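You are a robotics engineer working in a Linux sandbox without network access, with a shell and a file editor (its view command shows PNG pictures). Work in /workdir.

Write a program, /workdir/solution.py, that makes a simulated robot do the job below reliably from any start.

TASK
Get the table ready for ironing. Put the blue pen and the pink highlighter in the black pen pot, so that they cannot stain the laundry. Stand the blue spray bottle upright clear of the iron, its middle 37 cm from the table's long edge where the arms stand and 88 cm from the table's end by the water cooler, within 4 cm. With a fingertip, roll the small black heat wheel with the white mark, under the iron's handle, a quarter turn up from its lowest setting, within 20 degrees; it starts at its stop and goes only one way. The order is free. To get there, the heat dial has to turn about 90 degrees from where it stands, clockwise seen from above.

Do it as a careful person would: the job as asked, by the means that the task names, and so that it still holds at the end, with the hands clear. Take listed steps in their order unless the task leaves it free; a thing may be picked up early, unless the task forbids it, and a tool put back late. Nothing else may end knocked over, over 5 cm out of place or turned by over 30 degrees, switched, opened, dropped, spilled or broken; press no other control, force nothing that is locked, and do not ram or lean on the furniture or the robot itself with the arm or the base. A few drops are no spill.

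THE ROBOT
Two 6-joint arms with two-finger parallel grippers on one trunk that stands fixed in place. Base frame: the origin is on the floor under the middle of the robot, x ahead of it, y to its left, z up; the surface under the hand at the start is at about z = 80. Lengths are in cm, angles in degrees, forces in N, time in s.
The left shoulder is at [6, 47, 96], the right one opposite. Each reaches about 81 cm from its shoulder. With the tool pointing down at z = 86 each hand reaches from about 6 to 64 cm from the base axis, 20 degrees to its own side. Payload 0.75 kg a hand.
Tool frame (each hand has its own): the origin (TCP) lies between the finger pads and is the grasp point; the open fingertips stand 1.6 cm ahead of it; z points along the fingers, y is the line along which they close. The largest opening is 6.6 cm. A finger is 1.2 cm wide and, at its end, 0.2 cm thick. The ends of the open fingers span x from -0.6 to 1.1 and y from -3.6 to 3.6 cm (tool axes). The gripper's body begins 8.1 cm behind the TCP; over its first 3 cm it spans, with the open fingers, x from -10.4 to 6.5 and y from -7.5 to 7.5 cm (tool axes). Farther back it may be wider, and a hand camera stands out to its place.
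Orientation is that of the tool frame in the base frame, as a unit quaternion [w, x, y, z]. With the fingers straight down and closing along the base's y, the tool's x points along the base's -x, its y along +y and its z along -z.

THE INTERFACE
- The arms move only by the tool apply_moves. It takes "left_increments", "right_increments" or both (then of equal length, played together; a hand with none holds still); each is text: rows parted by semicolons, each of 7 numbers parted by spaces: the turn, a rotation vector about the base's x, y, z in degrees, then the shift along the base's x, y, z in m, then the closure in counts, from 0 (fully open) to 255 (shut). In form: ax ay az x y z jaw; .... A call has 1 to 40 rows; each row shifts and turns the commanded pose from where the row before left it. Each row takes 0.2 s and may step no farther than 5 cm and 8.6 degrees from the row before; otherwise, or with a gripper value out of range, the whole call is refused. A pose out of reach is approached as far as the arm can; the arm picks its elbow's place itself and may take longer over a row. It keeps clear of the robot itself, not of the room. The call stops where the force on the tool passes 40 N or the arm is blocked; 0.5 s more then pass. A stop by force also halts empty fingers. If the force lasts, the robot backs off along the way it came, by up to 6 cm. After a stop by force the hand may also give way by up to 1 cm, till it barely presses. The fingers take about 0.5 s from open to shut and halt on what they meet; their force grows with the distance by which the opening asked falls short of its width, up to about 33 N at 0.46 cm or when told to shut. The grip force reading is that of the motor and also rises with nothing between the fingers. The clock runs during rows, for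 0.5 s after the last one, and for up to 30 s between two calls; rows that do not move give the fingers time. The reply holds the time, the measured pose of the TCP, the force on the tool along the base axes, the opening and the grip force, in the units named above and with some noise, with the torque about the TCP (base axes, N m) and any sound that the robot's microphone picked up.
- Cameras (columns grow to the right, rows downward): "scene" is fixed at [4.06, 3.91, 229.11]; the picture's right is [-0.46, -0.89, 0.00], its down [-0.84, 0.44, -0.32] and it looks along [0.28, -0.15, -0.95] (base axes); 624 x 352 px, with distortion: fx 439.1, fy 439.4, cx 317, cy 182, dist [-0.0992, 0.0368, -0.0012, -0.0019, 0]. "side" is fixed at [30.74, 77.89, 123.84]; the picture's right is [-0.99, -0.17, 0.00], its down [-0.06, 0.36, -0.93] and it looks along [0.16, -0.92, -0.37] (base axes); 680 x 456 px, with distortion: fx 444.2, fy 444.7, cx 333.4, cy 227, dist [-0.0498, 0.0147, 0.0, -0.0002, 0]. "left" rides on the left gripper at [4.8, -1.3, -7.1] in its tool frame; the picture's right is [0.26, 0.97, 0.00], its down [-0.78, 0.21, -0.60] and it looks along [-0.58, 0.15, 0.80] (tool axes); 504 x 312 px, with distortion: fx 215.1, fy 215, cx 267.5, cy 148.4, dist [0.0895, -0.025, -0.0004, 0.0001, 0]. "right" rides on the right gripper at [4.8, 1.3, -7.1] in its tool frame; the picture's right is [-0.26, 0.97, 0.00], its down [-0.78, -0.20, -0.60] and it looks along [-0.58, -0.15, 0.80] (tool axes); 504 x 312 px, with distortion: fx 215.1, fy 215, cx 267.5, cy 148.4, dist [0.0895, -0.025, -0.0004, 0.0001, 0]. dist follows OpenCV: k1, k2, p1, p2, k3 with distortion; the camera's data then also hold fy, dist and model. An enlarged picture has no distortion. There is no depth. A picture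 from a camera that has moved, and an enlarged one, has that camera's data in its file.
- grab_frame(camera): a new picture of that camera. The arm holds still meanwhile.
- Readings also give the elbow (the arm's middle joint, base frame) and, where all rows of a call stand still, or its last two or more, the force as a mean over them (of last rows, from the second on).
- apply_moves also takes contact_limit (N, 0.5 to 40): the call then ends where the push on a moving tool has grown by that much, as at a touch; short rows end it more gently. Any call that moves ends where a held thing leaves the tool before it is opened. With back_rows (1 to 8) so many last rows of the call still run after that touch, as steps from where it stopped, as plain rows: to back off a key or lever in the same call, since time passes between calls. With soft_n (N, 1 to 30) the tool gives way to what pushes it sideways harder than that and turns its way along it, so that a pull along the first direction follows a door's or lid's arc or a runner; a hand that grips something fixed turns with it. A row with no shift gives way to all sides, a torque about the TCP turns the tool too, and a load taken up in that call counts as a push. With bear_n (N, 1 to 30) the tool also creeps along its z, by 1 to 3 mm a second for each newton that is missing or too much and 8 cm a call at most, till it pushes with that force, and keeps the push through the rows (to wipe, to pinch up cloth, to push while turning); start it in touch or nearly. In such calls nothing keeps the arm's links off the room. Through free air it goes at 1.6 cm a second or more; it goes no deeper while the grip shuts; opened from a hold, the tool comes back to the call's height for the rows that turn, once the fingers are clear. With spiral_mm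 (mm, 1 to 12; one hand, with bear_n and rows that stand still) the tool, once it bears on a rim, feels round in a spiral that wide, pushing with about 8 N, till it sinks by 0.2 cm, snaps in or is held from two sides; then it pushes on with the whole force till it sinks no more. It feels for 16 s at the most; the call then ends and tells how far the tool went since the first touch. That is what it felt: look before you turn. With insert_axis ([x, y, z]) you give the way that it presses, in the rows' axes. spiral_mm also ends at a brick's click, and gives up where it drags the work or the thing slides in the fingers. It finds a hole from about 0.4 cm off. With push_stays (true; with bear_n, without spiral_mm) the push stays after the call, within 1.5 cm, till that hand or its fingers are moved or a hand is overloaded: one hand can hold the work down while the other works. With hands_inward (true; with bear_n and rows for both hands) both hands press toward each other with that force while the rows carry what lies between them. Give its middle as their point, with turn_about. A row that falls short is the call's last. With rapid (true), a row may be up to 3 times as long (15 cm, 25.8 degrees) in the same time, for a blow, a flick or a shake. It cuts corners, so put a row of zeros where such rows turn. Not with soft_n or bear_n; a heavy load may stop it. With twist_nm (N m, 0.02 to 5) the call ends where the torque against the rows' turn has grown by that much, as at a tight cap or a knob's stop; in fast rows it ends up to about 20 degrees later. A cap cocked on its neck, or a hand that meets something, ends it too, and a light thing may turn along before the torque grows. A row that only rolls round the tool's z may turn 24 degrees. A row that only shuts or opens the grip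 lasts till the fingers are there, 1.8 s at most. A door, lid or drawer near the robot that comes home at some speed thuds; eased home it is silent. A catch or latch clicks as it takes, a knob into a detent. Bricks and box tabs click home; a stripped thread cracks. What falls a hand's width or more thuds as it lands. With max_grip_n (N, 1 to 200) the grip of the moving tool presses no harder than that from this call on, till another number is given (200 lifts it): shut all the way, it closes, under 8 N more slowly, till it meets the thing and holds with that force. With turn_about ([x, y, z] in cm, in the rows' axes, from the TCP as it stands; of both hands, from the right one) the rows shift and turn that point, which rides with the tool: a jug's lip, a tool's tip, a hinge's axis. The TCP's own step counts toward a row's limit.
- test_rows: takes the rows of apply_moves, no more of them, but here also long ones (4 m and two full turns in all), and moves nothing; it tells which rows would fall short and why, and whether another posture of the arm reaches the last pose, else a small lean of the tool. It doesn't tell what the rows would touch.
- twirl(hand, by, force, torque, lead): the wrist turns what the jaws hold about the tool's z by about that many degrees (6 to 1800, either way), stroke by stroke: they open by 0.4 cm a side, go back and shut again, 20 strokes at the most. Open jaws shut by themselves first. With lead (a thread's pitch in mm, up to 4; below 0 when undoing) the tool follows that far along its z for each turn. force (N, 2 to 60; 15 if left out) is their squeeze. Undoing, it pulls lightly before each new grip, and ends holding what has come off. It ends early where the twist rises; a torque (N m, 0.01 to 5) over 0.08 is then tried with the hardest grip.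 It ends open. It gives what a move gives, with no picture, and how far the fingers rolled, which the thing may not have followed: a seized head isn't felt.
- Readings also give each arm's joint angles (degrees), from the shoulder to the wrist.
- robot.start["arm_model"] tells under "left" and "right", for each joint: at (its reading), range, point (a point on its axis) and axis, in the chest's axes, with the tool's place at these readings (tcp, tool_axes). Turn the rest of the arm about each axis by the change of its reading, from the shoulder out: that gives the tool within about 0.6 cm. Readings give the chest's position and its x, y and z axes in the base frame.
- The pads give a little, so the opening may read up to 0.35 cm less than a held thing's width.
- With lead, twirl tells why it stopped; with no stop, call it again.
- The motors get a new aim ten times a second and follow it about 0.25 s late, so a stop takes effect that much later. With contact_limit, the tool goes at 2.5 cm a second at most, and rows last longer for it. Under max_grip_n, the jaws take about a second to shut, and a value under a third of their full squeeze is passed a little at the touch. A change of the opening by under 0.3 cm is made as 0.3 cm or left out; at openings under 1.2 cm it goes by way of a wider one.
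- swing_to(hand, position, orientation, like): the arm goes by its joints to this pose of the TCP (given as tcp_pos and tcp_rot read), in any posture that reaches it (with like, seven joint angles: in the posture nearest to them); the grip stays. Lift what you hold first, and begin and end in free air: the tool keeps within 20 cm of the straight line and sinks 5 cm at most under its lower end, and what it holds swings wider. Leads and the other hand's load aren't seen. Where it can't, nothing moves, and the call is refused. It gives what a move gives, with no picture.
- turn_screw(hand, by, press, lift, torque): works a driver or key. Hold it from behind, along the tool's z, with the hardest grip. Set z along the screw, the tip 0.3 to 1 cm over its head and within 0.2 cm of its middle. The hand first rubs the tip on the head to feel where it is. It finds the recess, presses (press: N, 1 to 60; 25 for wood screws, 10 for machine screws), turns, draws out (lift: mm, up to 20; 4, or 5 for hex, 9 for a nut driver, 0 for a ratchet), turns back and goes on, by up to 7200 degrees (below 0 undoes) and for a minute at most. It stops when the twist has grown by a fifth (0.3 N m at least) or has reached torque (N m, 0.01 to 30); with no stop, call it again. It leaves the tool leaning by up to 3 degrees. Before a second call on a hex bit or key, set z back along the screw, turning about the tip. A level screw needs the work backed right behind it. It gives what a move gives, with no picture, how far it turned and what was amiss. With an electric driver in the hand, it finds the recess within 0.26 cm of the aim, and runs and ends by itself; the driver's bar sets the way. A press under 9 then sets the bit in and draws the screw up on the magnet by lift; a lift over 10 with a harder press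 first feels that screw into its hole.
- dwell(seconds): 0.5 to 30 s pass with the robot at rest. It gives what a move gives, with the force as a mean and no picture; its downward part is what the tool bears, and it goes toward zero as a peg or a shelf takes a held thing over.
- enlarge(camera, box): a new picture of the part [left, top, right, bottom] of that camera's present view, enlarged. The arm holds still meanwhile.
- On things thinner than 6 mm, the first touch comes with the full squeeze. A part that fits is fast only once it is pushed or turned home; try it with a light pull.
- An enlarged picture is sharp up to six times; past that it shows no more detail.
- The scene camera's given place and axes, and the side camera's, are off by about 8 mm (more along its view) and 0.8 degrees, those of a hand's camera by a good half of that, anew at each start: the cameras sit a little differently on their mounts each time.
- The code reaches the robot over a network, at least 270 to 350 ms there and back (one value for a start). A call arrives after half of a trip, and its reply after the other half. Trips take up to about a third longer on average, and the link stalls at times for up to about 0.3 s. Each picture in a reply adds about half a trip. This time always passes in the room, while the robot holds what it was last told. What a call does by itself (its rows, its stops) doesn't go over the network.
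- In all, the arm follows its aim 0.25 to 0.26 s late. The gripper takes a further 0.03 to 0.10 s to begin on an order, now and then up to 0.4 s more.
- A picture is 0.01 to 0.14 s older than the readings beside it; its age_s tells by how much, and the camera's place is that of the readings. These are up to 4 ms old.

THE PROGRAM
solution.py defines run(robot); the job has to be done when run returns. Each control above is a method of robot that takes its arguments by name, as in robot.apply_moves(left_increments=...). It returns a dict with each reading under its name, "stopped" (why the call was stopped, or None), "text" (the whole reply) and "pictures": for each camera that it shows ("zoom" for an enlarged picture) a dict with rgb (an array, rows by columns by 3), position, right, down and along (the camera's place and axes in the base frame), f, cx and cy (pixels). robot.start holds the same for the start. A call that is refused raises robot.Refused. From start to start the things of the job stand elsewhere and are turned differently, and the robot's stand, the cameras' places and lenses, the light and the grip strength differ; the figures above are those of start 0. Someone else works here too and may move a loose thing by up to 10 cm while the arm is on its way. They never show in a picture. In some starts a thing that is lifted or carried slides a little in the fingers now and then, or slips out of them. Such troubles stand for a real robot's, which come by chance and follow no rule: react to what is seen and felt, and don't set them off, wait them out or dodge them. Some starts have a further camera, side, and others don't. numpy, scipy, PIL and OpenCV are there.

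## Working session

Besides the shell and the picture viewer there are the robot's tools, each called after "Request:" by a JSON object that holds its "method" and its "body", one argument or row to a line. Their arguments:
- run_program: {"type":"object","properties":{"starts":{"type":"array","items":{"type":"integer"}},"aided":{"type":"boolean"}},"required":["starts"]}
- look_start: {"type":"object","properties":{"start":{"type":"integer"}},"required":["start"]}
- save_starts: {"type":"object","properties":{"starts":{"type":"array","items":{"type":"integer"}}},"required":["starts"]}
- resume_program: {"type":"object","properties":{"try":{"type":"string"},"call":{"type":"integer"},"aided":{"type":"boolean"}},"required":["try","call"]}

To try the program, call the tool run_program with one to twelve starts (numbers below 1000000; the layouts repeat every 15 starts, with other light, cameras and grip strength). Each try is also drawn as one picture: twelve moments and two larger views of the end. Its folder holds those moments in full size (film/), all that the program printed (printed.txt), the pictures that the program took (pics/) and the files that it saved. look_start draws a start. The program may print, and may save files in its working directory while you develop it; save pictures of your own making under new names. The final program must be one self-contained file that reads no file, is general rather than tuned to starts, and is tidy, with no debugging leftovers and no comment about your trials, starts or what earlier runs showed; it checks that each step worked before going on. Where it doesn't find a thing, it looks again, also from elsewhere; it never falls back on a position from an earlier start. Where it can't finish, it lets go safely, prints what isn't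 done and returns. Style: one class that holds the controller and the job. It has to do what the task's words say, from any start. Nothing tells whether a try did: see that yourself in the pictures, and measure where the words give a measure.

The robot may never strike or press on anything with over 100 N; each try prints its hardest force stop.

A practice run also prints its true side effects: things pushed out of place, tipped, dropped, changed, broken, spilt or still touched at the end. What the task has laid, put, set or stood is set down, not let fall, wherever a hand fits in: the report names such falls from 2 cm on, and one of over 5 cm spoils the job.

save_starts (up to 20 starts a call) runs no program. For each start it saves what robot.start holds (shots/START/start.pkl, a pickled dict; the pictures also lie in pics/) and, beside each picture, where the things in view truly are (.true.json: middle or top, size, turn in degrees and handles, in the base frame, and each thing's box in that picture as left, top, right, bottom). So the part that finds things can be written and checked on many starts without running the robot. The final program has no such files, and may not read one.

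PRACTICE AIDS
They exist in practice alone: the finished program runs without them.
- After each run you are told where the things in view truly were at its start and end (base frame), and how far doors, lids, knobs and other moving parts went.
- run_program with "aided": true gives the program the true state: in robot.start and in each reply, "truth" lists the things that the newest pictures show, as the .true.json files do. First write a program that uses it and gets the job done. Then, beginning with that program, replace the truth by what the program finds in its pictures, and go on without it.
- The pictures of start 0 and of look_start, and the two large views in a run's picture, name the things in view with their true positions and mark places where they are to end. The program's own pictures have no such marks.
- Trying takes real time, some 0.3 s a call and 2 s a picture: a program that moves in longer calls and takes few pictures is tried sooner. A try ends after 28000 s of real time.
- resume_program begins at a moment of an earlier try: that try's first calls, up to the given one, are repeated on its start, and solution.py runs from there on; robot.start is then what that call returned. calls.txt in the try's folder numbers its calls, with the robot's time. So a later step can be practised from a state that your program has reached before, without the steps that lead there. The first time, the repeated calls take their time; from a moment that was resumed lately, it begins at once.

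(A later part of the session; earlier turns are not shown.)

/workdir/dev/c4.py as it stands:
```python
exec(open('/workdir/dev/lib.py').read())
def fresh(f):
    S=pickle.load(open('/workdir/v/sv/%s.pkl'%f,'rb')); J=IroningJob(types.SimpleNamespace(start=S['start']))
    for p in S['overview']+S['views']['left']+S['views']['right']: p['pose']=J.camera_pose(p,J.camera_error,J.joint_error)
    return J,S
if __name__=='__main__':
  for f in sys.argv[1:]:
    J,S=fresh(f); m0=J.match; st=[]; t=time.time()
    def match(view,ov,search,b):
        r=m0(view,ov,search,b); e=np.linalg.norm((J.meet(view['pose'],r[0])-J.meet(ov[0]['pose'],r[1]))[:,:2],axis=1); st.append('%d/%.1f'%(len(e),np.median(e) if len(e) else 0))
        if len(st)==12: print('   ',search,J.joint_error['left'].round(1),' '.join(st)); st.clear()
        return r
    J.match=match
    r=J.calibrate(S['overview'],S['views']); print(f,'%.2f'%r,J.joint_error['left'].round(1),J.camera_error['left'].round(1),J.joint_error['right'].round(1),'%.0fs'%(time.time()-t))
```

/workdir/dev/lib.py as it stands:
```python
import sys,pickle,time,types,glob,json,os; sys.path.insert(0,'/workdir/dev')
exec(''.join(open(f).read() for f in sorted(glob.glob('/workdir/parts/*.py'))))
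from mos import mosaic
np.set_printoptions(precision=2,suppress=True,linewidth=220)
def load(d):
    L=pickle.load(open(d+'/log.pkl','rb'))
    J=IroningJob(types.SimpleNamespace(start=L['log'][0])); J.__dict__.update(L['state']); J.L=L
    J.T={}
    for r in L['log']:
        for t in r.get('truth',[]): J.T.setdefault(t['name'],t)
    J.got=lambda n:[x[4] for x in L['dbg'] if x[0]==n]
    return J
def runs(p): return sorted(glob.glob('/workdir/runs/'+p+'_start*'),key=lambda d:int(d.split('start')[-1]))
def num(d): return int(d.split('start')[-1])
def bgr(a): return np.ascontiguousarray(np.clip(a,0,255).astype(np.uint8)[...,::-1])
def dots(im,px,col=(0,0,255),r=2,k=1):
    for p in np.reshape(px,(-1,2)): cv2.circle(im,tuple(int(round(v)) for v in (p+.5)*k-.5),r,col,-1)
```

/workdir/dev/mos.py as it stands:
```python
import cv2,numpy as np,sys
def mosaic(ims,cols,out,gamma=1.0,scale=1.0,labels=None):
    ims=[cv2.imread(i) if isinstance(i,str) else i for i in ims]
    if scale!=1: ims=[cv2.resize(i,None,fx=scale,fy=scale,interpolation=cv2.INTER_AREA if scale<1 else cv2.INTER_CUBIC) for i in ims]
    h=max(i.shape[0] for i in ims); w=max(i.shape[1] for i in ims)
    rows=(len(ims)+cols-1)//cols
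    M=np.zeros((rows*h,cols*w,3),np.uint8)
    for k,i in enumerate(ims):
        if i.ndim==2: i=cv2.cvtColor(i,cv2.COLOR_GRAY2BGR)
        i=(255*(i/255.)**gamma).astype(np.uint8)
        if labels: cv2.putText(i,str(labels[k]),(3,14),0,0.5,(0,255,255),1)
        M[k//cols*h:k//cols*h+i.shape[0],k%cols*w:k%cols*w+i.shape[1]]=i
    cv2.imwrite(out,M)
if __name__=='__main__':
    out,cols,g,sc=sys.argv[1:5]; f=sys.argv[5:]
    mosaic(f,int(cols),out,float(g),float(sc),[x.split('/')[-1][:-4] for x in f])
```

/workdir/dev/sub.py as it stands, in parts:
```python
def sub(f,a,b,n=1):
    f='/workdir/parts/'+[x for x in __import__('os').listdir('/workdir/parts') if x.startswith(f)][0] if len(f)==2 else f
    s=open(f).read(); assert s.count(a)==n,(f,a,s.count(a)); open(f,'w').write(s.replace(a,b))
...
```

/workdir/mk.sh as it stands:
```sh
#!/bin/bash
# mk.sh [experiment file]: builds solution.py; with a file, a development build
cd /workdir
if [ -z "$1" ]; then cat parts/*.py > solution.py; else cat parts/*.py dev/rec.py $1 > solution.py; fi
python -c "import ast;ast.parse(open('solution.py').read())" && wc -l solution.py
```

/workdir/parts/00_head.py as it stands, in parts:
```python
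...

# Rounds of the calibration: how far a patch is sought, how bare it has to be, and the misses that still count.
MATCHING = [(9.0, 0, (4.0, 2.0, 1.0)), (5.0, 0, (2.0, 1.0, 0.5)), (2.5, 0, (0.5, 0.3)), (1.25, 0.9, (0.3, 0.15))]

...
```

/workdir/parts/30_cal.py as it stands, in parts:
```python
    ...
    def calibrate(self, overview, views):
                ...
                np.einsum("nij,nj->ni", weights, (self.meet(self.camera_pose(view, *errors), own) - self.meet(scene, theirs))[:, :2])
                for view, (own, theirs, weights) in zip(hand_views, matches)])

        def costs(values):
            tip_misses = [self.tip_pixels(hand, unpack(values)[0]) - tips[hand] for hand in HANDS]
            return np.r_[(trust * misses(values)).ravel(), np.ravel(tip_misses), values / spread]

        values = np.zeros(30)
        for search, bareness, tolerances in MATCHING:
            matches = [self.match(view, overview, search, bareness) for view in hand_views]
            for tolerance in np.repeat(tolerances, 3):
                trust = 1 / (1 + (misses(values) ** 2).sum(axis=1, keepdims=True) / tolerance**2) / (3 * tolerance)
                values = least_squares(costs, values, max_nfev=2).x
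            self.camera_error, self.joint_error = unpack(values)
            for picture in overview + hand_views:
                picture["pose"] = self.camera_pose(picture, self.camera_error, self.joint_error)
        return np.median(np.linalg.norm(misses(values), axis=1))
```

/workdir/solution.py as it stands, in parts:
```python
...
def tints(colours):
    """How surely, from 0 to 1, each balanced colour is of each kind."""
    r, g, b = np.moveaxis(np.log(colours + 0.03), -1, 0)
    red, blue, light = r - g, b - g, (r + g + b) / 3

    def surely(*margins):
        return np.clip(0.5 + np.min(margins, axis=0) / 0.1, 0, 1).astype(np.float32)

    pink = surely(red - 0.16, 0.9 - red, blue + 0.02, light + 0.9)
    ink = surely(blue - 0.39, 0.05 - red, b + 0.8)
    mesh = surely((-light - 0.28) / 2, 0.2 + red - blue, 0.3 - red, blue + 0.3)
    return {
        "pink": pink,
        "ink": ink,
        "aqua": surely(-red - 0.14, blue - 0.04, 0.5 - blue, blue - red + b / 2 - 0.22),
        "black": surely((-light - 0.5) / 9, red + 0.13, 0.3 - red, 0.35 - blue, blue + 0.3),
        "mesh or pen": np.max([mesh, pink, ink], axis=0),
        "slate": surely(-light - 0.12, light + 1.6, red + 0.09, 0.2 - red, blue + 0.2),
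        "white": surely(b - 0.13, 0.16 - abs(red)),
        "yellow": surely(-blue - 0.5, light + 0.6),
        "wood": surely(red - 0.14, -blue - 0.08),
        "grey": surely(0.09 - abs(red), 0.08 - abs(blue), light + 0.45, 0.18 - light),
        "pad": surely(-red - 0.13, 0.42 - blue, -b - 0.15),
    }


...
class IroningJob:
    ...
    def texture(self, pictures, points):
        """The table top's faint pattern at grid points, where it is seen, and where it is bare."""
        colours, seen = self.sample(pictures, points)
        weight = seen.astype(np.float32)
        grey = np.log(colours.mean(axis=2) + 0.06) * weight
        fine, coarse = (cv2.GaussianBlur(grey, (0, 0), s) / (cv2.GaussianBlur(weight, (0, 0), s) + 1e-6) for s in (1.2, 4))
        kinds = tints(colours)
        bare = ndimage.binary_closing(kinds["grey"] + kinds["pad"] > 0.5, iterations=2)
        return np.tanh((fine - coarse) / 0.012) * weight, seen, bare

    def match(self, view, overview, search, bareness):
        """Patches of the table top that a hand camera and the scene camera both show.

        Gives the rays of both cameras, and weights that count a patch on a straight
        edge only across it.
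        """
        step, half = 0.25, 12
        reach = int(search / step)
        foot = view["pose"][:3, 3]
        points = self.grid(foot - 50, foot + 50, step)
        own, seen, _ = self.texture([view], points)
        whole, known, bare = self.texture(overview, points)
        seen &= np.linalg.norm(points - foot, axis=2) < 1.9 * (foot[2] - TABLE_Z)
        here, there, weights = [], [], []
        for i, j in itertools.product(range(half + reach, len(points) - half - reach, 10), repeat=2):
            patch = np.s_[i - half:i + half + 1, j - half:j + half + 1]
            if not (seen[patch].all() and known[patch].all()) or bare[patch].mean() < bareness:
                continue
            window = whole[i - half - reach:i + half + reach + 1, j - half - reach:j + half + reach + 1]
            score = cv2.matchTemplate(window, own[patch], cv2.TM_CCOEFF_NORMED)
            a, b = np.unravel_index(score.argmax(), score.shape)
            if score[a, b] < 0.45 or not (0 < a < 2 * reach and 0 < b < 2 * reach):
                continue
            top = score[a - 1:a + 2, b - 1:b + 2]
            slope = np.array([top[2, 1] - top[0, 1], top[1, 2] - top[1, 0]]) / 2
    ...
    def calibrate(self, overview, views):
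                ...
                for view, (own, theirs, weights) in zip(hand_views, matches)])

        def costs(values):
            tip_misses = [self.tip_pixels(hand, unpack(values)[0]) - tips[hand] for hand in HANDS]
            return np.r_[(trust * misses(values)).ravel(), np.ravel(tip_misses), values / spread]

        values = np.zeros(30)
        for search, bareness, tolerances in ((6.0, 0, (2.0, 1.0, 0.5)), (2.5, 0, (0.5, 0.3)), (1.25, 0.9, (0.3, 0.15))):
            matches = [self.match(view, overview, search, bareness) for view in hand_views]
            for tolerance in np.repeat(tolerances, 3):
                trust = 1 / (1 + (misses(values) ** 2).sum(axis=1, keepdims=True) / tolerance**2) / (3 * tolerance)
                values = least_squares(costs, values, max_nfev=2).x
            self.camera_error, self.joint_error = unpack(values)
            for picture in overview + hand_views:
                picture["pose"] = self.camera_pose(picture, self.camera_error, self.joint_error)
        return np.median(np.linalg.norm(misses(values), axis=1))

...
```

```bash
cd /workdir && cat parts/55_plan* parts/60_carry*
```

```text
    # --------------------------------------------------------------- planning

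    def load(self, hand):
        """The convex parts of what a hand holds, in its tool frame."""
        if hand not in self.held:
            return []
        name, hold = self.held[hand]
        return [apply(np.linalg.inv(hold), solid) for solid in solids_of(name)]

    def bulk(self, hand):
        return skin(gripper(self.width(hand)) + self.load(hand))

    def gaps(self, poses, points, ignore=None):
        """For each pose, how near the points that ride with it come to the things on the table."""
        points = np.array([apply(each, points) for each in poses])
        gaps = np.full(points.shape[:2], ROOMY)
        for name, place in self.places.items():
            if name == "pot":
                x, y, z = np.moveaxis(points - place[:3, 3], -1, 0)
                from_wall = np.hypot(np.hypot(x, y) - POT_RADIUS, np.maximum(z - POT_HEIGHT, 0))
                gaps = np.minimum(gaps, np.where(from_wall > 0.2, from_wall - 0.25, -1.0))
            elif name != ignore:
                for low, high, faces in self.obstacles[name]:
                    near = np.all((points > low) & (points < high), axis=2)
                    gaps[near] = np.minimum(gaps[near], (points[near] @ faces[:, :3].T + faces[:, 3]).max(axis=1))
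        return gaps.min(axis=1)

    def rate(self, hand, way, points, ignore=None):
        """What speaks against a short way of tool poses: little room, or awkward joint angles."""
        angles = []
        for tool in way:
            angles.append(self.inverse(hand, tool, near=angles[-1][3] if angles else 0.0))
            if angles[-1] is None or np.ptp(angles[-2:], axis=0).max() > 60:
                return np.inf
        gap = self.gaps(way, points, ignore).min()
        _, _, fold, roll, bend, spin = np.abs(angles).T
        awkward = (np.exp(-bend.min() / 10) + np.exp((42 - fold.min()) / 5) + np.exp((spin.max() - 175) / 5)
                   + (np.sin(np.radians(roll)) * bend).max() / 200)
        return 3 * np.exp(-gap) + awkward if gap > -0.5 else np.inf

    @staticmethod
    def holds(name, any_hold):
        """Ways to hold a thing: what speaks against each, and the tool's pose in the thing's frame.

        The bottle is held by the flat sides of its head, clear of the trigger. A pen is held near
        one end, with the fingers slanted so that it can later hang down into the pot; to get it
        out of a tight spot, any hold will do.
        """
        if name == "bottle":
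            return [(abs(skew) / 60 + abs(pitch - 45) / 150, pose(aim(side + skew, pitch), [0.3, 0, HEAD_HEIGHT]))
                    for side, skew, pitch in itertools.product((0, 180), range(-16, 17, 8), (15, 22, 30, 45, 60, 80))]
        choices = [(0, 180), (10, 20, 30), (1,), (180,), (0,)]
        if any_hold:
            choices = [(0, 180), (5, 20, 33), (1, 0.5, 0, -0.5, -1), (180, 0), (0, -20, 20)]
        holds = []
        for side, slant, outward, roll, skew in itertools.product(*choices):
            rotation = aim(side + skew, 90 - slant, roll)
            tip = rotation @ (LOW_CORNER if roll else HIGH_CORNER)
            cost = abs(slant - 20) / 60 + abs(skew) / 20 + (180 - roll) / 600
            holds.append((cost, pose(rotation, -outward * GRIP_AT[name] * level(side) - tip)))
        return holds

    @staticmethod
    def way_to(name, grasp):
        """The tool poses over which a hand comes to a thing."""
        if name == "bottle":
            return [shifted(grasp, -distance * grasp[:3, 2]) for distance in (9, 4.5, 0)]
        return [shifted(grasp, height * UP) for height in (9, 3, 0)]

    def way_down(self, name, place, hold):
        """The tool poses over which a thing is lowered; a pen enters the pot in the middle, or just beside the other."""
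        if not in_pot(place):
            return [shifted(place @ hold, height * UP) for height in (CARRY_HEIGHT, 0)]
        foot = apply(place, [-np.sign(place[2, 0]) * HALF_LENGTH[name], 0, THICKNESS[name] / 2])
        inward = (self.places["pot"][:3, 3] - foot) * [1, 1, 0]
        for other in self.potted:
            across = self.places[other][:3, 1]
            inward -= ENTRY_LANE * np.sign(inward @ across) * across
        return [shifted(place @ hold, shift) for shift in (inward + (POT_HEIGHT + 3) * UP, inward + (POT_HEIGHT - 2.5) * UP, 0)]

    def goal_places(self, name, hold):
        """Places at which a thing that is held this way would be where it belongs."""
        if name == "bottle":
            spots = [self.goal + offset for offset in drum((0, 0), (1.0, 0), (2.0, 0))]
            gaps = self.gaps([pose(np.eye(3), spot) for spot in spots], drum((3.8, 0), (3.8, 5)), "bottle")
            spot = spots[np.argmin(3 * np.exp(-gaps) + 0.3 * np.linalg.norm(spots - self.goal, axis=1))]
            return [pose(turn(heading * UP), spot) for heading in range(0, 360, 12)]
        if "pot" not in self.places:
            return []
        side = 0 if hold[0, 3] < 0 else 180
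        foot = HALF_LENGTH[name] * level(side) + THICKNESS[name] / 2 * UP
        lean = max(10.0, 30 - np.degrees(np.arccos(-hold[2, 2])))
        lanes = [np.zeros(3)]
        for other in self.potted:
            lanes = [way * (LANE - THICKNESS[name] / 2) * self.places[other][:3, 1] for way in (-1, 1)]
        places = []
        for heading, lane in itertools.product(range(-120, 121, 12), lanes):
            rotation = aim(heading, lean) @ aim(side, 90, 180).T
            spot = self.places["pot"][:3, 3] + lane + (POT_FLOOR + 0.1) * UP - 0.07 * lean * level(heading)
            places.append(pose(rotation, spot - rotation @ foot))
        return places

    def best_take(self, hand, name, place, any_hold=False):
        """A hand's ways to hold a thing at a place, with their costs and the best first."""
        fingers = skin(gripper(FULL_OPENING if name == "bottle" else THICKNESS[name] + 3))
        rated = [(cost + self.rate(hand, self.way_to(name, place @ hold), fingers, name), hold)
                 for cost, hold in self.holds(name, any_hold)]
        return sorted((each for each in rated if each[0] < np.inf), key=cost_of)

    def best_drop(self, hand, name, hold, places):
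        """The cost and the best of these places for a thing that is held this way."""
        load = [apply(np.linalg.inv(hold), solid) for solid in solids_of(name)]
        points = skin(gripper(THICKNESS[name] + 1.5) + load)
        return min(((self.rate(hand, self.way_down(name, place, hold), points, name), place) for place in places),
                   key=cost_of, default=(np.inf, None))

    def best_transfer(self, hand, name, place):
        """The cost and the best hold for bringing a thing from a place to where it belongs."""
        rated = [(cost + self.best_drop(hand, name, hold, self.goal_places(name, hold))[0], hold)
                 for cost, hold in self.best_take(hand, name, place)[:8]]
        return min(rated, key=cost_of, default=(np.inf, None))

    def spare_places(self, name):
        """Free places between the arms from which a thing can well be taken and brought to where it belongs."""
        holds = [hold for _, hold in sorted(self.holds(name, False), key=cost_of)[:2]]
        taker = min(HANDS, key=lambda hand: min(
            self.best_drop(hand, name, hold, self.goal_places(name, hold))[0] for hold in holds))
        spots = apply(self.edge, self.grid((11, -24), (28, 25), 4.0, 0.0).reshape(-1, 3))
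        spots = sorted(spots, key=lambda spot: max(np.linalg.norm(spot - self.shoulder(hand)) for hand in HANDS))
        places = [pose(turn((heading_of(spot - self.shoulder(taker)) + swing) * UP), spot)
                  for spot in spots for swing in (0, 45, 90, 135)]
        free = itertools.compress(places, self.gaps(places, skin(solids_of(name)), name) > 3.5)
        rated = [(cost, place) for place in itertools.islice(free, 40) for cost, _ in self.best_take(taker, name, place)[:1]]
        return [place @ pose(turn(flip * UP), 0) for _, place in sorted(rated, key=cost_of)[:15] for flip in (0, 180)]

    def plan(self, name):
        """The hand and the hold for a thing, and whether it has to go by way of a spare place."""
        start = self.places[name]
        options = [(*self.best_transfer(hand, name, start), hand, False) for hand in HANDS]
        if min(options, key=cost_of)[0] > DETOUR_COST and (places := self.spare_places(name)):
            later = min(self.best_transfer(hand, name, places[0])[0] for hand in HANDS) + DETOUR_COST / 2
            options += [(cost + self.best_drop(hand, name, hold, places)[0] + later, hold, hand, True)
                        for hand in HANDS for cost, hold in self.best_take(hand, name, start, any_hold=True)[:10]]
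        cost, hold, hand, detour = min(options, key=cost_of)
        if cost == np.inf:
            raise Setback(f"no hand can bring the {name} to its place")
        return hand, hold, detour

    # --------------------------------------------------------- moving a thing

    def confirm(self, hand, name):
        """Make sure that a thing is still in its place before the hand; a pen's place is set more exactly."""
        place = self.places[name]
        if self.disturbed(place[:3, 3], name if name == "bottle" else None):
            raise Setback("something has been moved")
        if name in PENS:
            score, seen = self.fit_shape(name, [self.look(hand)], place[:3, 3], [heading_of(place[:3, 0])], 6.0, 0.1)
            along, across, _ = apply(np.linalg.inv(place), seen[:3, 3])
            if score < GLIMPSE or abs(along) > 2.5 or abs(across) > 1.8:
                raise Setback(f"the {name} is no longer where it was seen")
            self.set_place(name, shifted(place, across * place[:3, 1]))

    def take(self, hand, name, hold):
        """Come to a thing in two legs with a look after each, close the fingers on it and lift it."""
        self.opening[hand] = FULL_OPENING
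        self.travel(hand, self.way_to(name, self.places[name] @ hold)[0])
        self.confirm(hand, name)
        far, near, _ = self.way_to(name, self.places[name] @ hold)
        self.move(hand, far, 1.0)
        self.move(hand, near, 0.7)
        self.confirm(hand, name)
        _, near, grasp = self.way_to(name, self.places[name] @ hold)
        if name == "bottle":
            self.move(hand, grasp, 0.5)
        else:
            self.opening[hand] = THICKNESS[name] + 3
            self.move(hand, near, 0.35)
            self.lower(hand, grasp)
            self.push(hand, 0.35 * UP)  # eases the fingertips' load without lifting them
        width = self.grip(hand, 0.0)
        if not THICKNESS[name] - 0.6 < width < THICKNESS[name] + 0.6:
            raise Setback(f"the fingers missed the {name}")
        hold = np.linalg.inv(self.places[name]) @ self.tool(hand)
        hold = pose(turn(-wrap(2 * heading_of(hold[:3, 1]) - 180) / 2 * UP), 0) @ hold
        hold[1, 3] = 0.0
        self.held[hand] = (name, hold)
        self.forget(name)
        self.move(hand, shifted(self.tool(hand), (CARRY_HEIGHT if name == "bottle" else 8) * UP), 1.2, stride=1.0)

    def carry_upright(self, hand, target):
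        """Carry the load to a pose without tilting it: low and round the things if there is room, else over them."""
        start, bulk = self.tool(hand), self.bulk(hand)
        across = np.cross(UP, unit((target - start)[:3, 3]))
        rated = []
        for share, swerve, rise in itertools.product((0.3, 0.5, 0.7), (0, 3, -3, 6, -6, 10, -10, 15, -15), (0, 11)):
            stops = [start, between(start, target, share), target]
            stops = [start] + [shifted(stop, rise * UP + aside * across) for stop, aside in zip(stops, (0, swerve, 0))] + [target]
            path = [start] + [between(a, b, part) for a, b in zip(stops, stops[1:])
                              for part in np.linspace(0, 1, len(self.steps(a, b, 1.8)) + 1)[1:]]
            rated.append((self.rate(hand, path[3:], bulk) + abs(swerve) / 60 + rise / 8, path))
        cost, path = min(rated, key=cost_of)
        if cost == np.inf:
            raise Setback("there is no free way for the bottle")
        self.follow(hand, path, 2.0)

    def bring(self, hand, places):
        """Carry the load over the best of its places and check that nothing has moved meanwhile; gives the place."""
        name, hold = self.held[hand]
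        for _ in range(4):
            cost, place = self.best_drop(hand, name, hold, places())
            if cost == np.inf:
                break
            above = self.way_down(name, place, hold)[0]
            if name == "bottle":
                self.carry_upright(hand, above)
            else:
                self.travel(hand, above)
            if self.disturbed(place[:3, 3], "pot" if in_pot(place) else None):
                self.observe()
            elif self.miss(hand, above) < 4:
                return place
        raise Setback(f"no place is found for the {name}")

    def sink(self, hand, place):
        """Lower the load from above its place; tells whether it got there, and else lifts it again."""
        name, hold = self.held[hand]
        way = self.way_down(name, place, hold)
        self.move(hand, way[0], 0.35 if in_pot(place) else 0.7)
        if in_pot(place):
            stands = (self.lower(hand, way[1], firmest=4) < 0.6 and self.lower(hand, way[2], firmest=4) < LONGEST_SLIDE
                      and not self.disturbed(place[:3, 3], "pot"))
        else:
            stands = self.lower(hand, way[1]) < LONGEST_SLIDE
        if not stands:
            self.move(hand, way[0], 1.2)
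        return stands

    def set_down(self, hand, detour):
        """Stand the load where it belongs or at a spare place, let go and draw the hand clear."""
        name, hold = self.held[hand]
        blocked = []

        def places():
            return [place for place in (self.spare_places(name) if detour else self.goal_places(name, hold))
                    if all(np.linalg.norm(place[:3, 3] - spot) > 1.2 for spot in blocked)]

        while not self.sink(hand, place := self.bring(hand, places)):
            blocked.append(place[:3, 3])
            if len(blocked) == 3:
                raise Setback(f"something is in the way of the {name}")
            self.observe()
        del self.held[hand]
        self.set_place(name, place)
        self.grip(hand, FULL_OPENING if name == "bottle" else THICKNESS[name] + 1.5)
        self.withdraw(hand)

    def withdraw(self, hand):
        """Draw the hand away from its work: backward from under the iron's handle, else upward."""
        tool = self.tool(hand)
        at_wheel = "iron" in self.places and np.linalg.norm(tool[:3, 3] - self.wheel_centre()) < 8
        self.move(hand, shifted(tool, 7 * (-tool[:3, 2] if at_wheel else UP)), 2.0, stride=1.0)

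    def put_away(self, name):
        """Bring a thing to where it belongs, or to a place from which it can be taken better."""
        for needed in (name, "pot") if name in PENS else (name,):
            if needed not in self.places:
                raise Setback(f"the {needed} is not found")
        if self.goal is None:
            self.find_goal()
        hand, hold, detour = self.plan(name)
        self.take(hand, name, hold)
        self.set_down(hand, detour)
```

```bash
cd /workdir && cat parts/65_wheel* parts/70_main* parts/99_run*; cat dev/c6.py; cat dev/full.py dev/rec.py
```

```text
    # --------------------------------------------------------- the heat wheel

    def wheel_centre(self):
        return self.places["iron"][:3, 3] + WHEEL_HEIGHT * UP

    def wheel_turn(self):
        """How far the wheel has turned on the iron since its mark was first seen."""
        if self.first_mark is None:
            return 0.0
        return wrap(heading_of(self.places["iron"][:3, 0]) + self.first_mark - self.mark)

    @staticmethod
    def beside_wheel(centre, heading, back):
        """The tool's pose with its left fingertip beside the wheel's rim, or drawn back from there."""
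        rotation, outward = aim(heading, WHEEL_PITCH, 180), level(heading + 90)
        tip = centre + (WHEEL_RADIUS + 0.25 + min(back / 4, 1.5)) * outward - 1.1 * level(heading) - 0.7 * UP
        return pose(rotation, tip - FULL_OPENING / 2 * outward - rotation @ LOW_CORNER - back * rotation[:, 2])

    def plan_wheel(self):
        """The hand and its heading for reaching in under the iron's handle from the side."""
        options, centre, iron = [], self.wheel_centre(), self.places["iron"]
        for hand, skew in itertools.product(HANDS, (0, -6, 6, -12)):
            heading = heading_of(iron[:3, 1] * np.sign(iron[:3, 1] @ (centre - self.shoulder(hand)))) + skew
            way = [self.beside_wheel(centre, heading, back) for back in (14, 7, 0)]
            options.append((self.rate(hand, way, skin(gripper(FULL_OPENING)), "iron") + abs(skew) / 10, hand, heading))
        cost, hand, heading = min(options, key=cost_of)
        if cost == np.inf:
            raise Setback("no hand can reach the heat wheel")
        return hand, heading

    def read_wheel(self, hand, centre):
        """Note the mark's heading as a hand's camera sees it; gives the wheel's middle."""
        iron = heading_of(self.places["iron"][:3, 0])
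        found = self.find_mark(self.look(hand), centre, iron - self.wheel_turn())
        if found is None:
            raise Setback("the heat wheel's mark is not seen")
        centre, self.mark = found
        if self.first_mark is None:
            self.first_mark = wrap(self.mark - iron)
        return centre

    def stroke(self, hand, centre, heading, angle, press):
        """Lay a fingertip against the wheel's rim, roll the wheel clockwise by an angle and draw back."""
        forward, outward = level(heading), level(heading + 90)
        start, clear = (self.beside_wheel(centre, heading, back) for back in (0, 6))
        self.move(hand, clear, 1.0)
        self.creep(hand, start)
        self.push(hand, press * (0.25 * forward - outward))
        end, aimed = self.tool(hand)[:3, 3] @ forward + np.radians(angle) * WHEEL_RADIUS, 0.0
        while (rest := end - self.tool(hand)[:3, 3] @ forward) > 0.15 and aimed < 3.0:
            self.push(hand, (rest + 0.1) * forward)
            aimed += rest + 0.1
        self.push(hand, (press + 1.2) * (outward - 0.4 * forward))
        self.creep(hand, clear)

    def turn_wheel(self):
        """Roll the wheel stroke by stroke: harder where it doesn't follow, and softer where the iron gives way."""
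        if "iron" not in self.places:
            raise Setback("the iron is not found")
        hand, heading = self.plan_wheel()
        centre = self.wheel_centre()
        self.opening[hand] = FULL_OPENING
        self.travel(hand, self.beside_wheel(centre, heading, 14))
        if self.disturbed(centre, "iron"):
            raise Setback("something has been moved")
        self.move(hand, self.beside_wheel(centre, heading, 6), 1.0)
        centre, overshoot = self.read_wheel(hand, centre), 0.0
        for _ in range(7):
            before, last_centre = self.wheel_turn(), centre
            if WHEEL_TURN - before < SHORTEST_STROKE:
                break
            angle = np.clip(WHEEL_TURN - before - overshoot - 2, SHORTEST_STROKE, LONGEST_STROKE)
            self.stroke(hand, centre, heading, angle, self.press)
            centre = self.read_wheel(hand, centre)
            overshoot = np.clip(self.wheel_turn() - before - angle, 0, 12)
            if np.linalg.norm(centre - last_centre) > 0.5:
                self.press *= 0.7
            elif self.wheel_turn() - before < angle / 3:
                self.press = min(self.press + 0.3, 2.4)
        self.move(hand, self.beside_wheel(centre, heading, 14), 2.0)

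    # ---------------------------------------------------------- the whole job

    def done(self, task):
        if task == "wheel":
            return "iron" in self.places and abs(self.wheel_turn() - WHEEL_TURN) < WHEEL_WITHIN
        if task == "bottle":
            return (self.goal is not None and task in self.places
                    and np.linalg.norm(self.places[task][:3, 3] - self.goal) < BOTTLE_WITHIN)
        return task in self.potted

    def open_tasks(self):
        """What is left to do. The bottle goes first, but after a pen that lies close to its goal."""
        tasks = ["bottle", *PENS, "wheel"]
        for name in PENS:
            if name in self.places and self.goal is not None:
                if np.linalg.norm(apply(self.places[name], skin(solids_of(name))) - self.goal, axis=1).min() < 7.5:
                    tasks.insert(0, tasks.pop(tasks.index(name)))
        return [task for task in tasks if not self.done(task)]

    def recover(self):
        """After a setback: set down what is held, and draw the hands clear."""
        for hand in HANDS:
            if hand in self.held and self.attempt(self.set_down, hand, True):
                continue
            if hand in self.held:
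                self.attempt(self.lower, hand, shifted(self.tool(hand), -25 * UP))
                self.held.pop(hand, None)
            if self.tool(hand)[2, 3] < TABLE_Z + 22:
                self.attempt(self.grip, hand, min(self.width(hand) + 1.5, FULL_OPENING))
                self.attempt(self.withdraw, hand)

    def attempt(self, step, *arguments):
        """Run a step; tells whether it worked."""
        try:
            step(*arguments)
        except (Setback, self.robot.Refused) as setback:
            print(f"Setback: {setback}")
            return False
        return True

    def run(self):
        self.survey()
        self.attempt(self.find_goal)
        self.observe()
        tries, failures = Counter(), Counter()
        while tasks := [task for task in self.open_tasks() if tries[task] < TRIES]:
            task = min(tasks, key=lambda task: failures[task] // 2)
            tries[task] += 1
            if not (self.attempt(self.turn_wheel) if task == "wheel" else self.attempt(self.put_away, task)):
                failures[task] += 1
                self.recover()
            self.attempt(self.observe)
        left = self.open_tasks()
        print("Not done: " + ", ".join(left) if left else "The table is ready for ironing.")


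def run(robot):
    IroningJob(robot).run()
# judge calibration variants: c6.py tag 'python statements'
exec(open('/workdir/dev/c4.py').read().split("if __name__")[0])
from multiprocessing import Pool
E=pickle.load(open('/workdir/v/ev.pkl','rb'))
def judge(J,key):
    e=E[key]; P=J.camera_pose(e['scene'],J.camera_error,J.joint_error)
    off={n:J.meet(P,ray,c[2])-c for n,ray,c in e['marks']}; out=[]
    for ep in e['eps']:
        h=ep['hand']; tool=lambda s:J.correction(h,s['q'],J.joint_error[h])@s['T']
        lift=[s for s in ep['s'] if s['phase']=='lift']; car=[s for s in ep['s'] if s['phase']=='carry']
        if not lift: continue
        s0=lift[-1]; hold=apply(np.linalg.inv(tool(s0)),s0['c']+off[ep['name']]); out.append(('grasp '+('bottle' if ep['name']=='bottle' else 'pen'),abs(hold[1]),key,h,hold,s0['q']))
        if not car or ep['name']=='bottle' or car[-1]['tilt']<45: continue
        hold[1]=0; s1=car[-1]; err=s1['c']+off['pot']-apply(tool(s1),hold); out.append(('pot',np.linalg.norm(err[:2]),key,h,err,s1['q']))
    return out
def report(R,worst=4):
    for kind in ('pot','grasp pen','grasp bottle'):
        A=sorted([r for r in R if r[0]==kind],key=lambda r:-r[1]); v=[r[1] for r in A]
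        print('%-13s'%kind,len(v),'rms %.3f'%np.sqrt(np.mean(np.square(v))),np.percentile(v,[50,90,95,100]),' '.join('%s%s:%.1f'%(r[2][2:].replace('_start','/'),r[3][0],r[1]) for r in A[:worst]))
def one(key):
    J,S=fresh(key)
    if sys.argv[1]=='old': J.joint_error,J.camera_error=S['old']
    else: J.calibrate(S['overview'],S['views'])
    return judge(J,key),(J.joint_error,J.camera_error)
if __name__=='__main__':
    cv2.setNumThreads(1)
    if len(sys.argv)>2: exec(sys.argv[2])
    with Pool(2) as P: R=P.map(one,sorted(E))
    pickle.dump(dict(zip(sorted(E),R)),open('/workdir/v/cal_%s.pkl'%sys.argv[1],'wb')); report(sum([r[0] for r in R],[]),7)
for n in ('put_away','take','set_down','travel','lower','recover','observe','turn_wheel','carry_upright','stroke','confirm'): trace(n)
for n in ('calibrate','find','find_in_pot','plan','bring','find_mark','disturbed'): trace(n,True)
_fs = IroningJob.fit_shape
def fit_shape(self, name, pictures, centre, headings, reach, step):
    r = _fs(self, name, pictures, centre, headings, reach, step)
    if reach == 6.0 and step == 0.1:
        say('= handfit', name, '%.2f' % r[0], apply(np.linalg.inv(self.places[name]), r[1][:3, 3])[:2]); DBG.append(('handfit', self.robot.n, [name, pictures, centre, headings], {}, r))
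    return r
IroningJob.fit_shape = fit_shape
_print = print; SETBACKS = []
def print(*a):
    _print(*a); say('!!', *a); SETBACKS.append(a)
    if len(SETBACKS) == 8: raise KeyError('too many setbacks')
def experiment(j): j.run()


# ======================= development recorder =======================
import pickle, time, traceback
np.set_printoptions(precision=2, suppress=True, linewidth=220)
DBG = []
def say(*a):
    with open('dbg.txt', 'a') as f: f.write(' '.join(map(str, a)) + '\n')
def brief(v):
    if isinstance(v, np.ndarray) and v.shape == (4, 4):
        z = v[:3, 2]; h = heading_of(z) if abs(z[2]) < .9998 else heading_of(-v[:3, 0]); p = np.degrees(np.arcsin(np.clip(-z[2], -1, 1)))
        r = heading_of((aim(h, p).T @ v[:3, :3])[:, 0])
        return '<%.2f %.2f %.2f h%.0f p%.1f r%.0f>' % (*v[:3, 3], h, p, r)
    if isinstance(v, np.ndarray): return str(v) if v.size <= 12 else 'arr%s' % (v.shape,)
    if isinstance(v, dict): return 'pic:' + v['camera'] if 'rgb' in v else '{' + ', '.join('%s:%s' % (k, brief(x)) for k, x in v.items()) + '}'
    if isinstance(v, (list, tuple)): return '[' + ', '.join(brief(x) for x in v[:5]) + (' ..%d' % len(v) if len(v) > 5 else '') + ']'
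    if isinstance(v, float): return '%.2f' % v
    return str(v)[:60]
NAMES = {'pen': 'pen', 'highlighter': 'highlighter', 'pen pot': 'pot', 'blue spray bottle': 'bottle', 'heat dial': 'wheel', 'black iron': 'iron', 'trigger': 'trigger'}
class Rec:
    def __init__(s, robot): s.r = robot; s.start = robot.start; s.Refused = robot.Refused; s.log = [dict(robot.start, call='start', args={})]; s.job = None; s.n = 0; s.truth = {}; s.first = {}
    def __getattr__(s, name):
        def f(**kw):
            r = getattr(s.r, name)(**kw); s.n += 1
            d = dict(r, call=name, args=kw); d['pictures'] = {c: {k: v for k, v in p.items()} for c, p in r.get('pictures', {}).items()}
            s.log.append(d)
            if name == 'apply_moves':
                for h in HANDS:
                    if h + '_increments' in kw:
                        j = s.job; old = j.readings; j.readings = r; T = j.tool(h); j.readings = old
                        say('      #%d t%.0f %s rows%d' % (s.n, r['time'], h[0], kw[h + '_increments'].count(';') + 1), brief(T), 'F', np.round(r[h + '_wrist_force']).astype(int), 'w', r[h + '_gripper_width'], round(r[h + '_grasp_force']), 'q', np.round(r[h + '_joint angles'])[JOINTS].astype(int), ('STOP ' + str(r['stopped'])[25:75]) if r['stopped'] else '', r.get('sound', r.get('sounds', '')))
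            else: say('      #%d' % s.n, name, kw)
            for t in r.get('truth', []):
                n = NAMES.get(t['name'])
                if not n: continue
                v = np.r_[t['centre'], t.get('yaw', 0) / 10, t.get('tilt', 0) / 10, t.get('now', 0) / 10]; old = s.truth.get(n); s.truth[n] = v
                if old is None: s.first[n] = v; continue
                held = [h for h in HANDS if s.job.held.get(h, (0,))[0] == n]
                if held and name == 'apply_moves':
                    j = s.job; o = j.readings; j.readings = r; T = j.tool(held[0]); j.readings = o; P = T @ np.linalg.inv(j.held[held[0]][1])
                    c = apply(P, [0, 0, 6.9 if n == 'bottle' else THICKNESS[n] / 2])
                    say('        ~ in hand', n, v[:3], 'off', v[:3] - c, 'tool', (v[:3] - c) @ T[:3, :3], 'yaw', v[3] * 10, 'tilt', v[4] * 10, 'exp %.0f' % np.degrees(np.arccos(P[2, 2]) if n == 'bottle' else np.arcsin(abs(P[2, 0]))))
                elif not held and n != 'trigger' and np.abs(v - old).max() > 0.25: say('        * moved', n, old * [1, 1, 1, 10, 10, 10], '->', v * [1, 1, 1, 10, 10, 10])
            return r
        return f
TRACE = {}
def trace(name, keep=False):
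    inner = getattr(IroningJob, name, None)
    if inner is None: return
    def f(self, *a, **k):
        t = time.process_time()
        if not keep: say('>', name, *[brief(x) for x in a], brief(k) if k else '')
        r = inner(self, *a, **k)
        if keep:
            say('=', name, *[brief(x) for x in a], '->', brief(r), '%.1fs' % (time.process_time() - t)); DBG.append((name, self.robot.n, [x for x in a if not callable(x)], k, r))
        return r
    setattr(IroningJob, name, f)
def run(robot):
    rec = Rec(robot); job = IroningJob(rec); rec.job = job
    try: experiment(job)
    except Exception: say(traceback.format_exc()); print(traceback.format_exc()[-200:])
    finally: pickle.dump(dict(log=rec.log, dbg=DBG, state={k: v for k, v in job.__dict__.items() if k != 'robot'}), open('log.pkl', 'wb'))
```

```bash
cd /workdir && cp -r parts parts_026 && cat dev/sub.py && cat dev/c4.py && python - <<'E'
exec(open('/workdir/dev/sub.py').read())
sub('00','''# Rounds of the calibration: how far a patch is sought, how bare it has to be, and the misses that still count.
MATCHING = [(9.0, 0, (4.0, 2.0, 1.0)), (5.0, 0, (2.0, 1.0, 0.5)), (2.5, 0, (0.5, 0.3)), (1.25, 0.9, (0.3, 0.15))]''',
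'''# Rounds of the calibration: how far a patch is sought, and the misses that still count.
MATCHING = [(9.0, (4.0, 2.0, 1.0)), (5.0, (2.0, 1.0, 0.5)), (2.5, (0.5, 0.3)), (1.25, (0.3, 0.15))]''')
sub('00','''        "grey": surely(0.09 - abs(red), 0.08 - abs(blue), light + 0.45, 0.18 - light),
        "pad": surely(-red - 0.13, 0.42 - blue, -b - 0.15),
''','')
sub('30','''"""The table top's faint pattern at grid points, where it is seen, and where it is bare."""''','''"""The table top's faint pattern at grid points, and where it is seen."""''')
sub('30','''        kinds = tints(colours)
        bare = ndimage.binary_closing(kinds["grey"] + kinds["pad"] > 0.5, iterations=2)
        return np.tanh((fine - coarse) / 0.012) * weight, seen, bare''','''        return np.tanh((fine - coarse) / 0.012) * weight, seen''')
sub('30','def match(self, view, overview, search, bareness):','def match(self, view, overview, search):')
sub('30','own, seen, _ = self.texture([view], points)','own, seen = self.texture([view], points)')
sub('30','whole, known, bare = self.texture(overview, points)','whole, known = self.texture(overview, points)')
sub('30','if not (seen[patch].all() and known[patch].all()) or bare[patch].mean() < bareness:','if not (seen[patch].all() and known[patch].all()):')
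sub('30','for search, bareness, tolerances in MATCHING:','for search, tolerances in MATCHING:')
sub('30','self.match(view, overview, search, bareness)','self.match(view, overview, search)')
sub('30','/ (3 * tolerance)','/ (1.5 * tolerance)')
E
./mk.sh; grep -n "grey\"\|\"pad\"" solution.py
```

```text
def sub(f,a,b,n=1):
    f='/workdir/parts/'+[x for x in __import__('os').listdir('/workdir/parts') if x.startswith(f)][0] if len(f)==2 else f
    s=open(f).read(); assert s.count(a)==n,(f,a,s.count(a)); open(f,'w').write(s.replace(a,b))
def between(f,a,b,new):
    f='/workdir/parts/'+[x for x in __import__('os').listdir('/workdir/parts') if x.startswith(f)][0] if len(f)==2 else f
    s=open(f).read(); i=s.index(a); j=s.index(b,i+1) if b else len(s); open(f,'w').write(s[:i]+new+s[j:])
exec(open('/workdir/dev/lib.py').read())
def fresh(f):
    S=pickle.load(open('/workdir/v/sv/%s.pkl'%f,'rb')); J=IroningJob(types.SimpleNamespace(start=S['start']))
    for p in S['overview']+S['views']['left']+S['views']['right']: p['pose']=J.camera_pose(p,J.camera_error,J.joint_error)
    return J,S
if __name__=='__main__':
  for f in sys.argv[1:]:
    J,S=fresh(f); m0=J.match; st=[]; t=time.time()
    def match(view,ov,search,b):
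        r=m0(view,ov,search,b); e=np.linalg.norm((J.meet(view['pose'],r[0])-J.meet(ov[0]['pose'],r[1]))[:,:2],axis=1); st.append('%d/%.1f'%(len(e),np.median(e) if len(e) else 0))
        if len(st)==12: print('   ',search,J.joint_error['left'].round(1),' '.join(st)); st.clear()
        return r
    J.match=match
    r=J.calibrate(S['overview'],S['views']); print(f,'%.2f'%r,J.joint_error['left'].round(1),J.camera_error['left'].round(1),J.joint_error['right'].round(1),'%.0fs'%(time.time()-t))
1311 solution.py
```

```bash
cd /workdir && export OMP_NUM_THREADS=1 OPENBLAS_NUM_THREADS=1 && head -20 dev/lib.py && timeout 570 python dev/c6.py k15
```

```text
import sys,pickle,time,types,glob,json,os; sys.path.insert(0,'/workdir/dev')
exec(''.join(open(f).read() for f in sorted(glob.glob('/workdir/parts/*.py'))))
from mos import mosaic
np.set_printoptions(precision=2,suppress=True,linewidth=220)
def load(d):
    L=pickle.load(open(d+'/log.pkl','rb'))
    J=IroningJob(types.SimpleNamespace(start=L['log'][0])); J.__dict__.update(L['state']); J.L=L
    J.T={}
    for r in L['log']:
        for t in r.get('truth',[]): J.T.setdefault(t['name'],t)
    J.got=lambda n:[x[4] for x in L['dbg'] if x[0]==n]
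    return J
def runs(p): return sorted(glob.glob('/workdir/runs/'+p+'_start*'),key=lambda d:int(d.split('start')[-1]))
def num(d): return int(d.split('start')[-1])
def bgr(a): return np.ascontiguousarray(np.clip(a,0,255).astype(np.uint8)[...,::-1])
def dots(im,px,col=(0,0,255),r=2,k=1):
    for p in np.reshape(px,(-1,2)): cv2.circle(im,tuple(int(round(v)) for v in (p+.5)*k-.5),r,col,-1)
pot           121 rms 0.298 [0.24 0.43 0.51 0.84] 2/29l:0.8 4/23l:0.7 6/64r:0.7 3/33l:0.6 3/31r:0.6 4/38r:0.5 2/29l:0.5
grasp pen     134 rms 0.134 [0.1  0.21 0.26 0.31] 5/52l:0.3 3/32l:0.3 5/52r:0.3 2/8r:0.3 6/64r:0.3 2/13r:0.3 6/52l:0.3
grasp bottle  73 rms 0.209 [0.12 0.33 0.36 0.69] 4/37l:0.7 6/52l:0.6 5/52l:0.6 2/22r:0.4 2/16l:0.4 2/7l:0.4 6/67l:0.3
```

```bash
cd /workdir && ./mk.sh dev/full.py
```

```text
1387 solution.py
```

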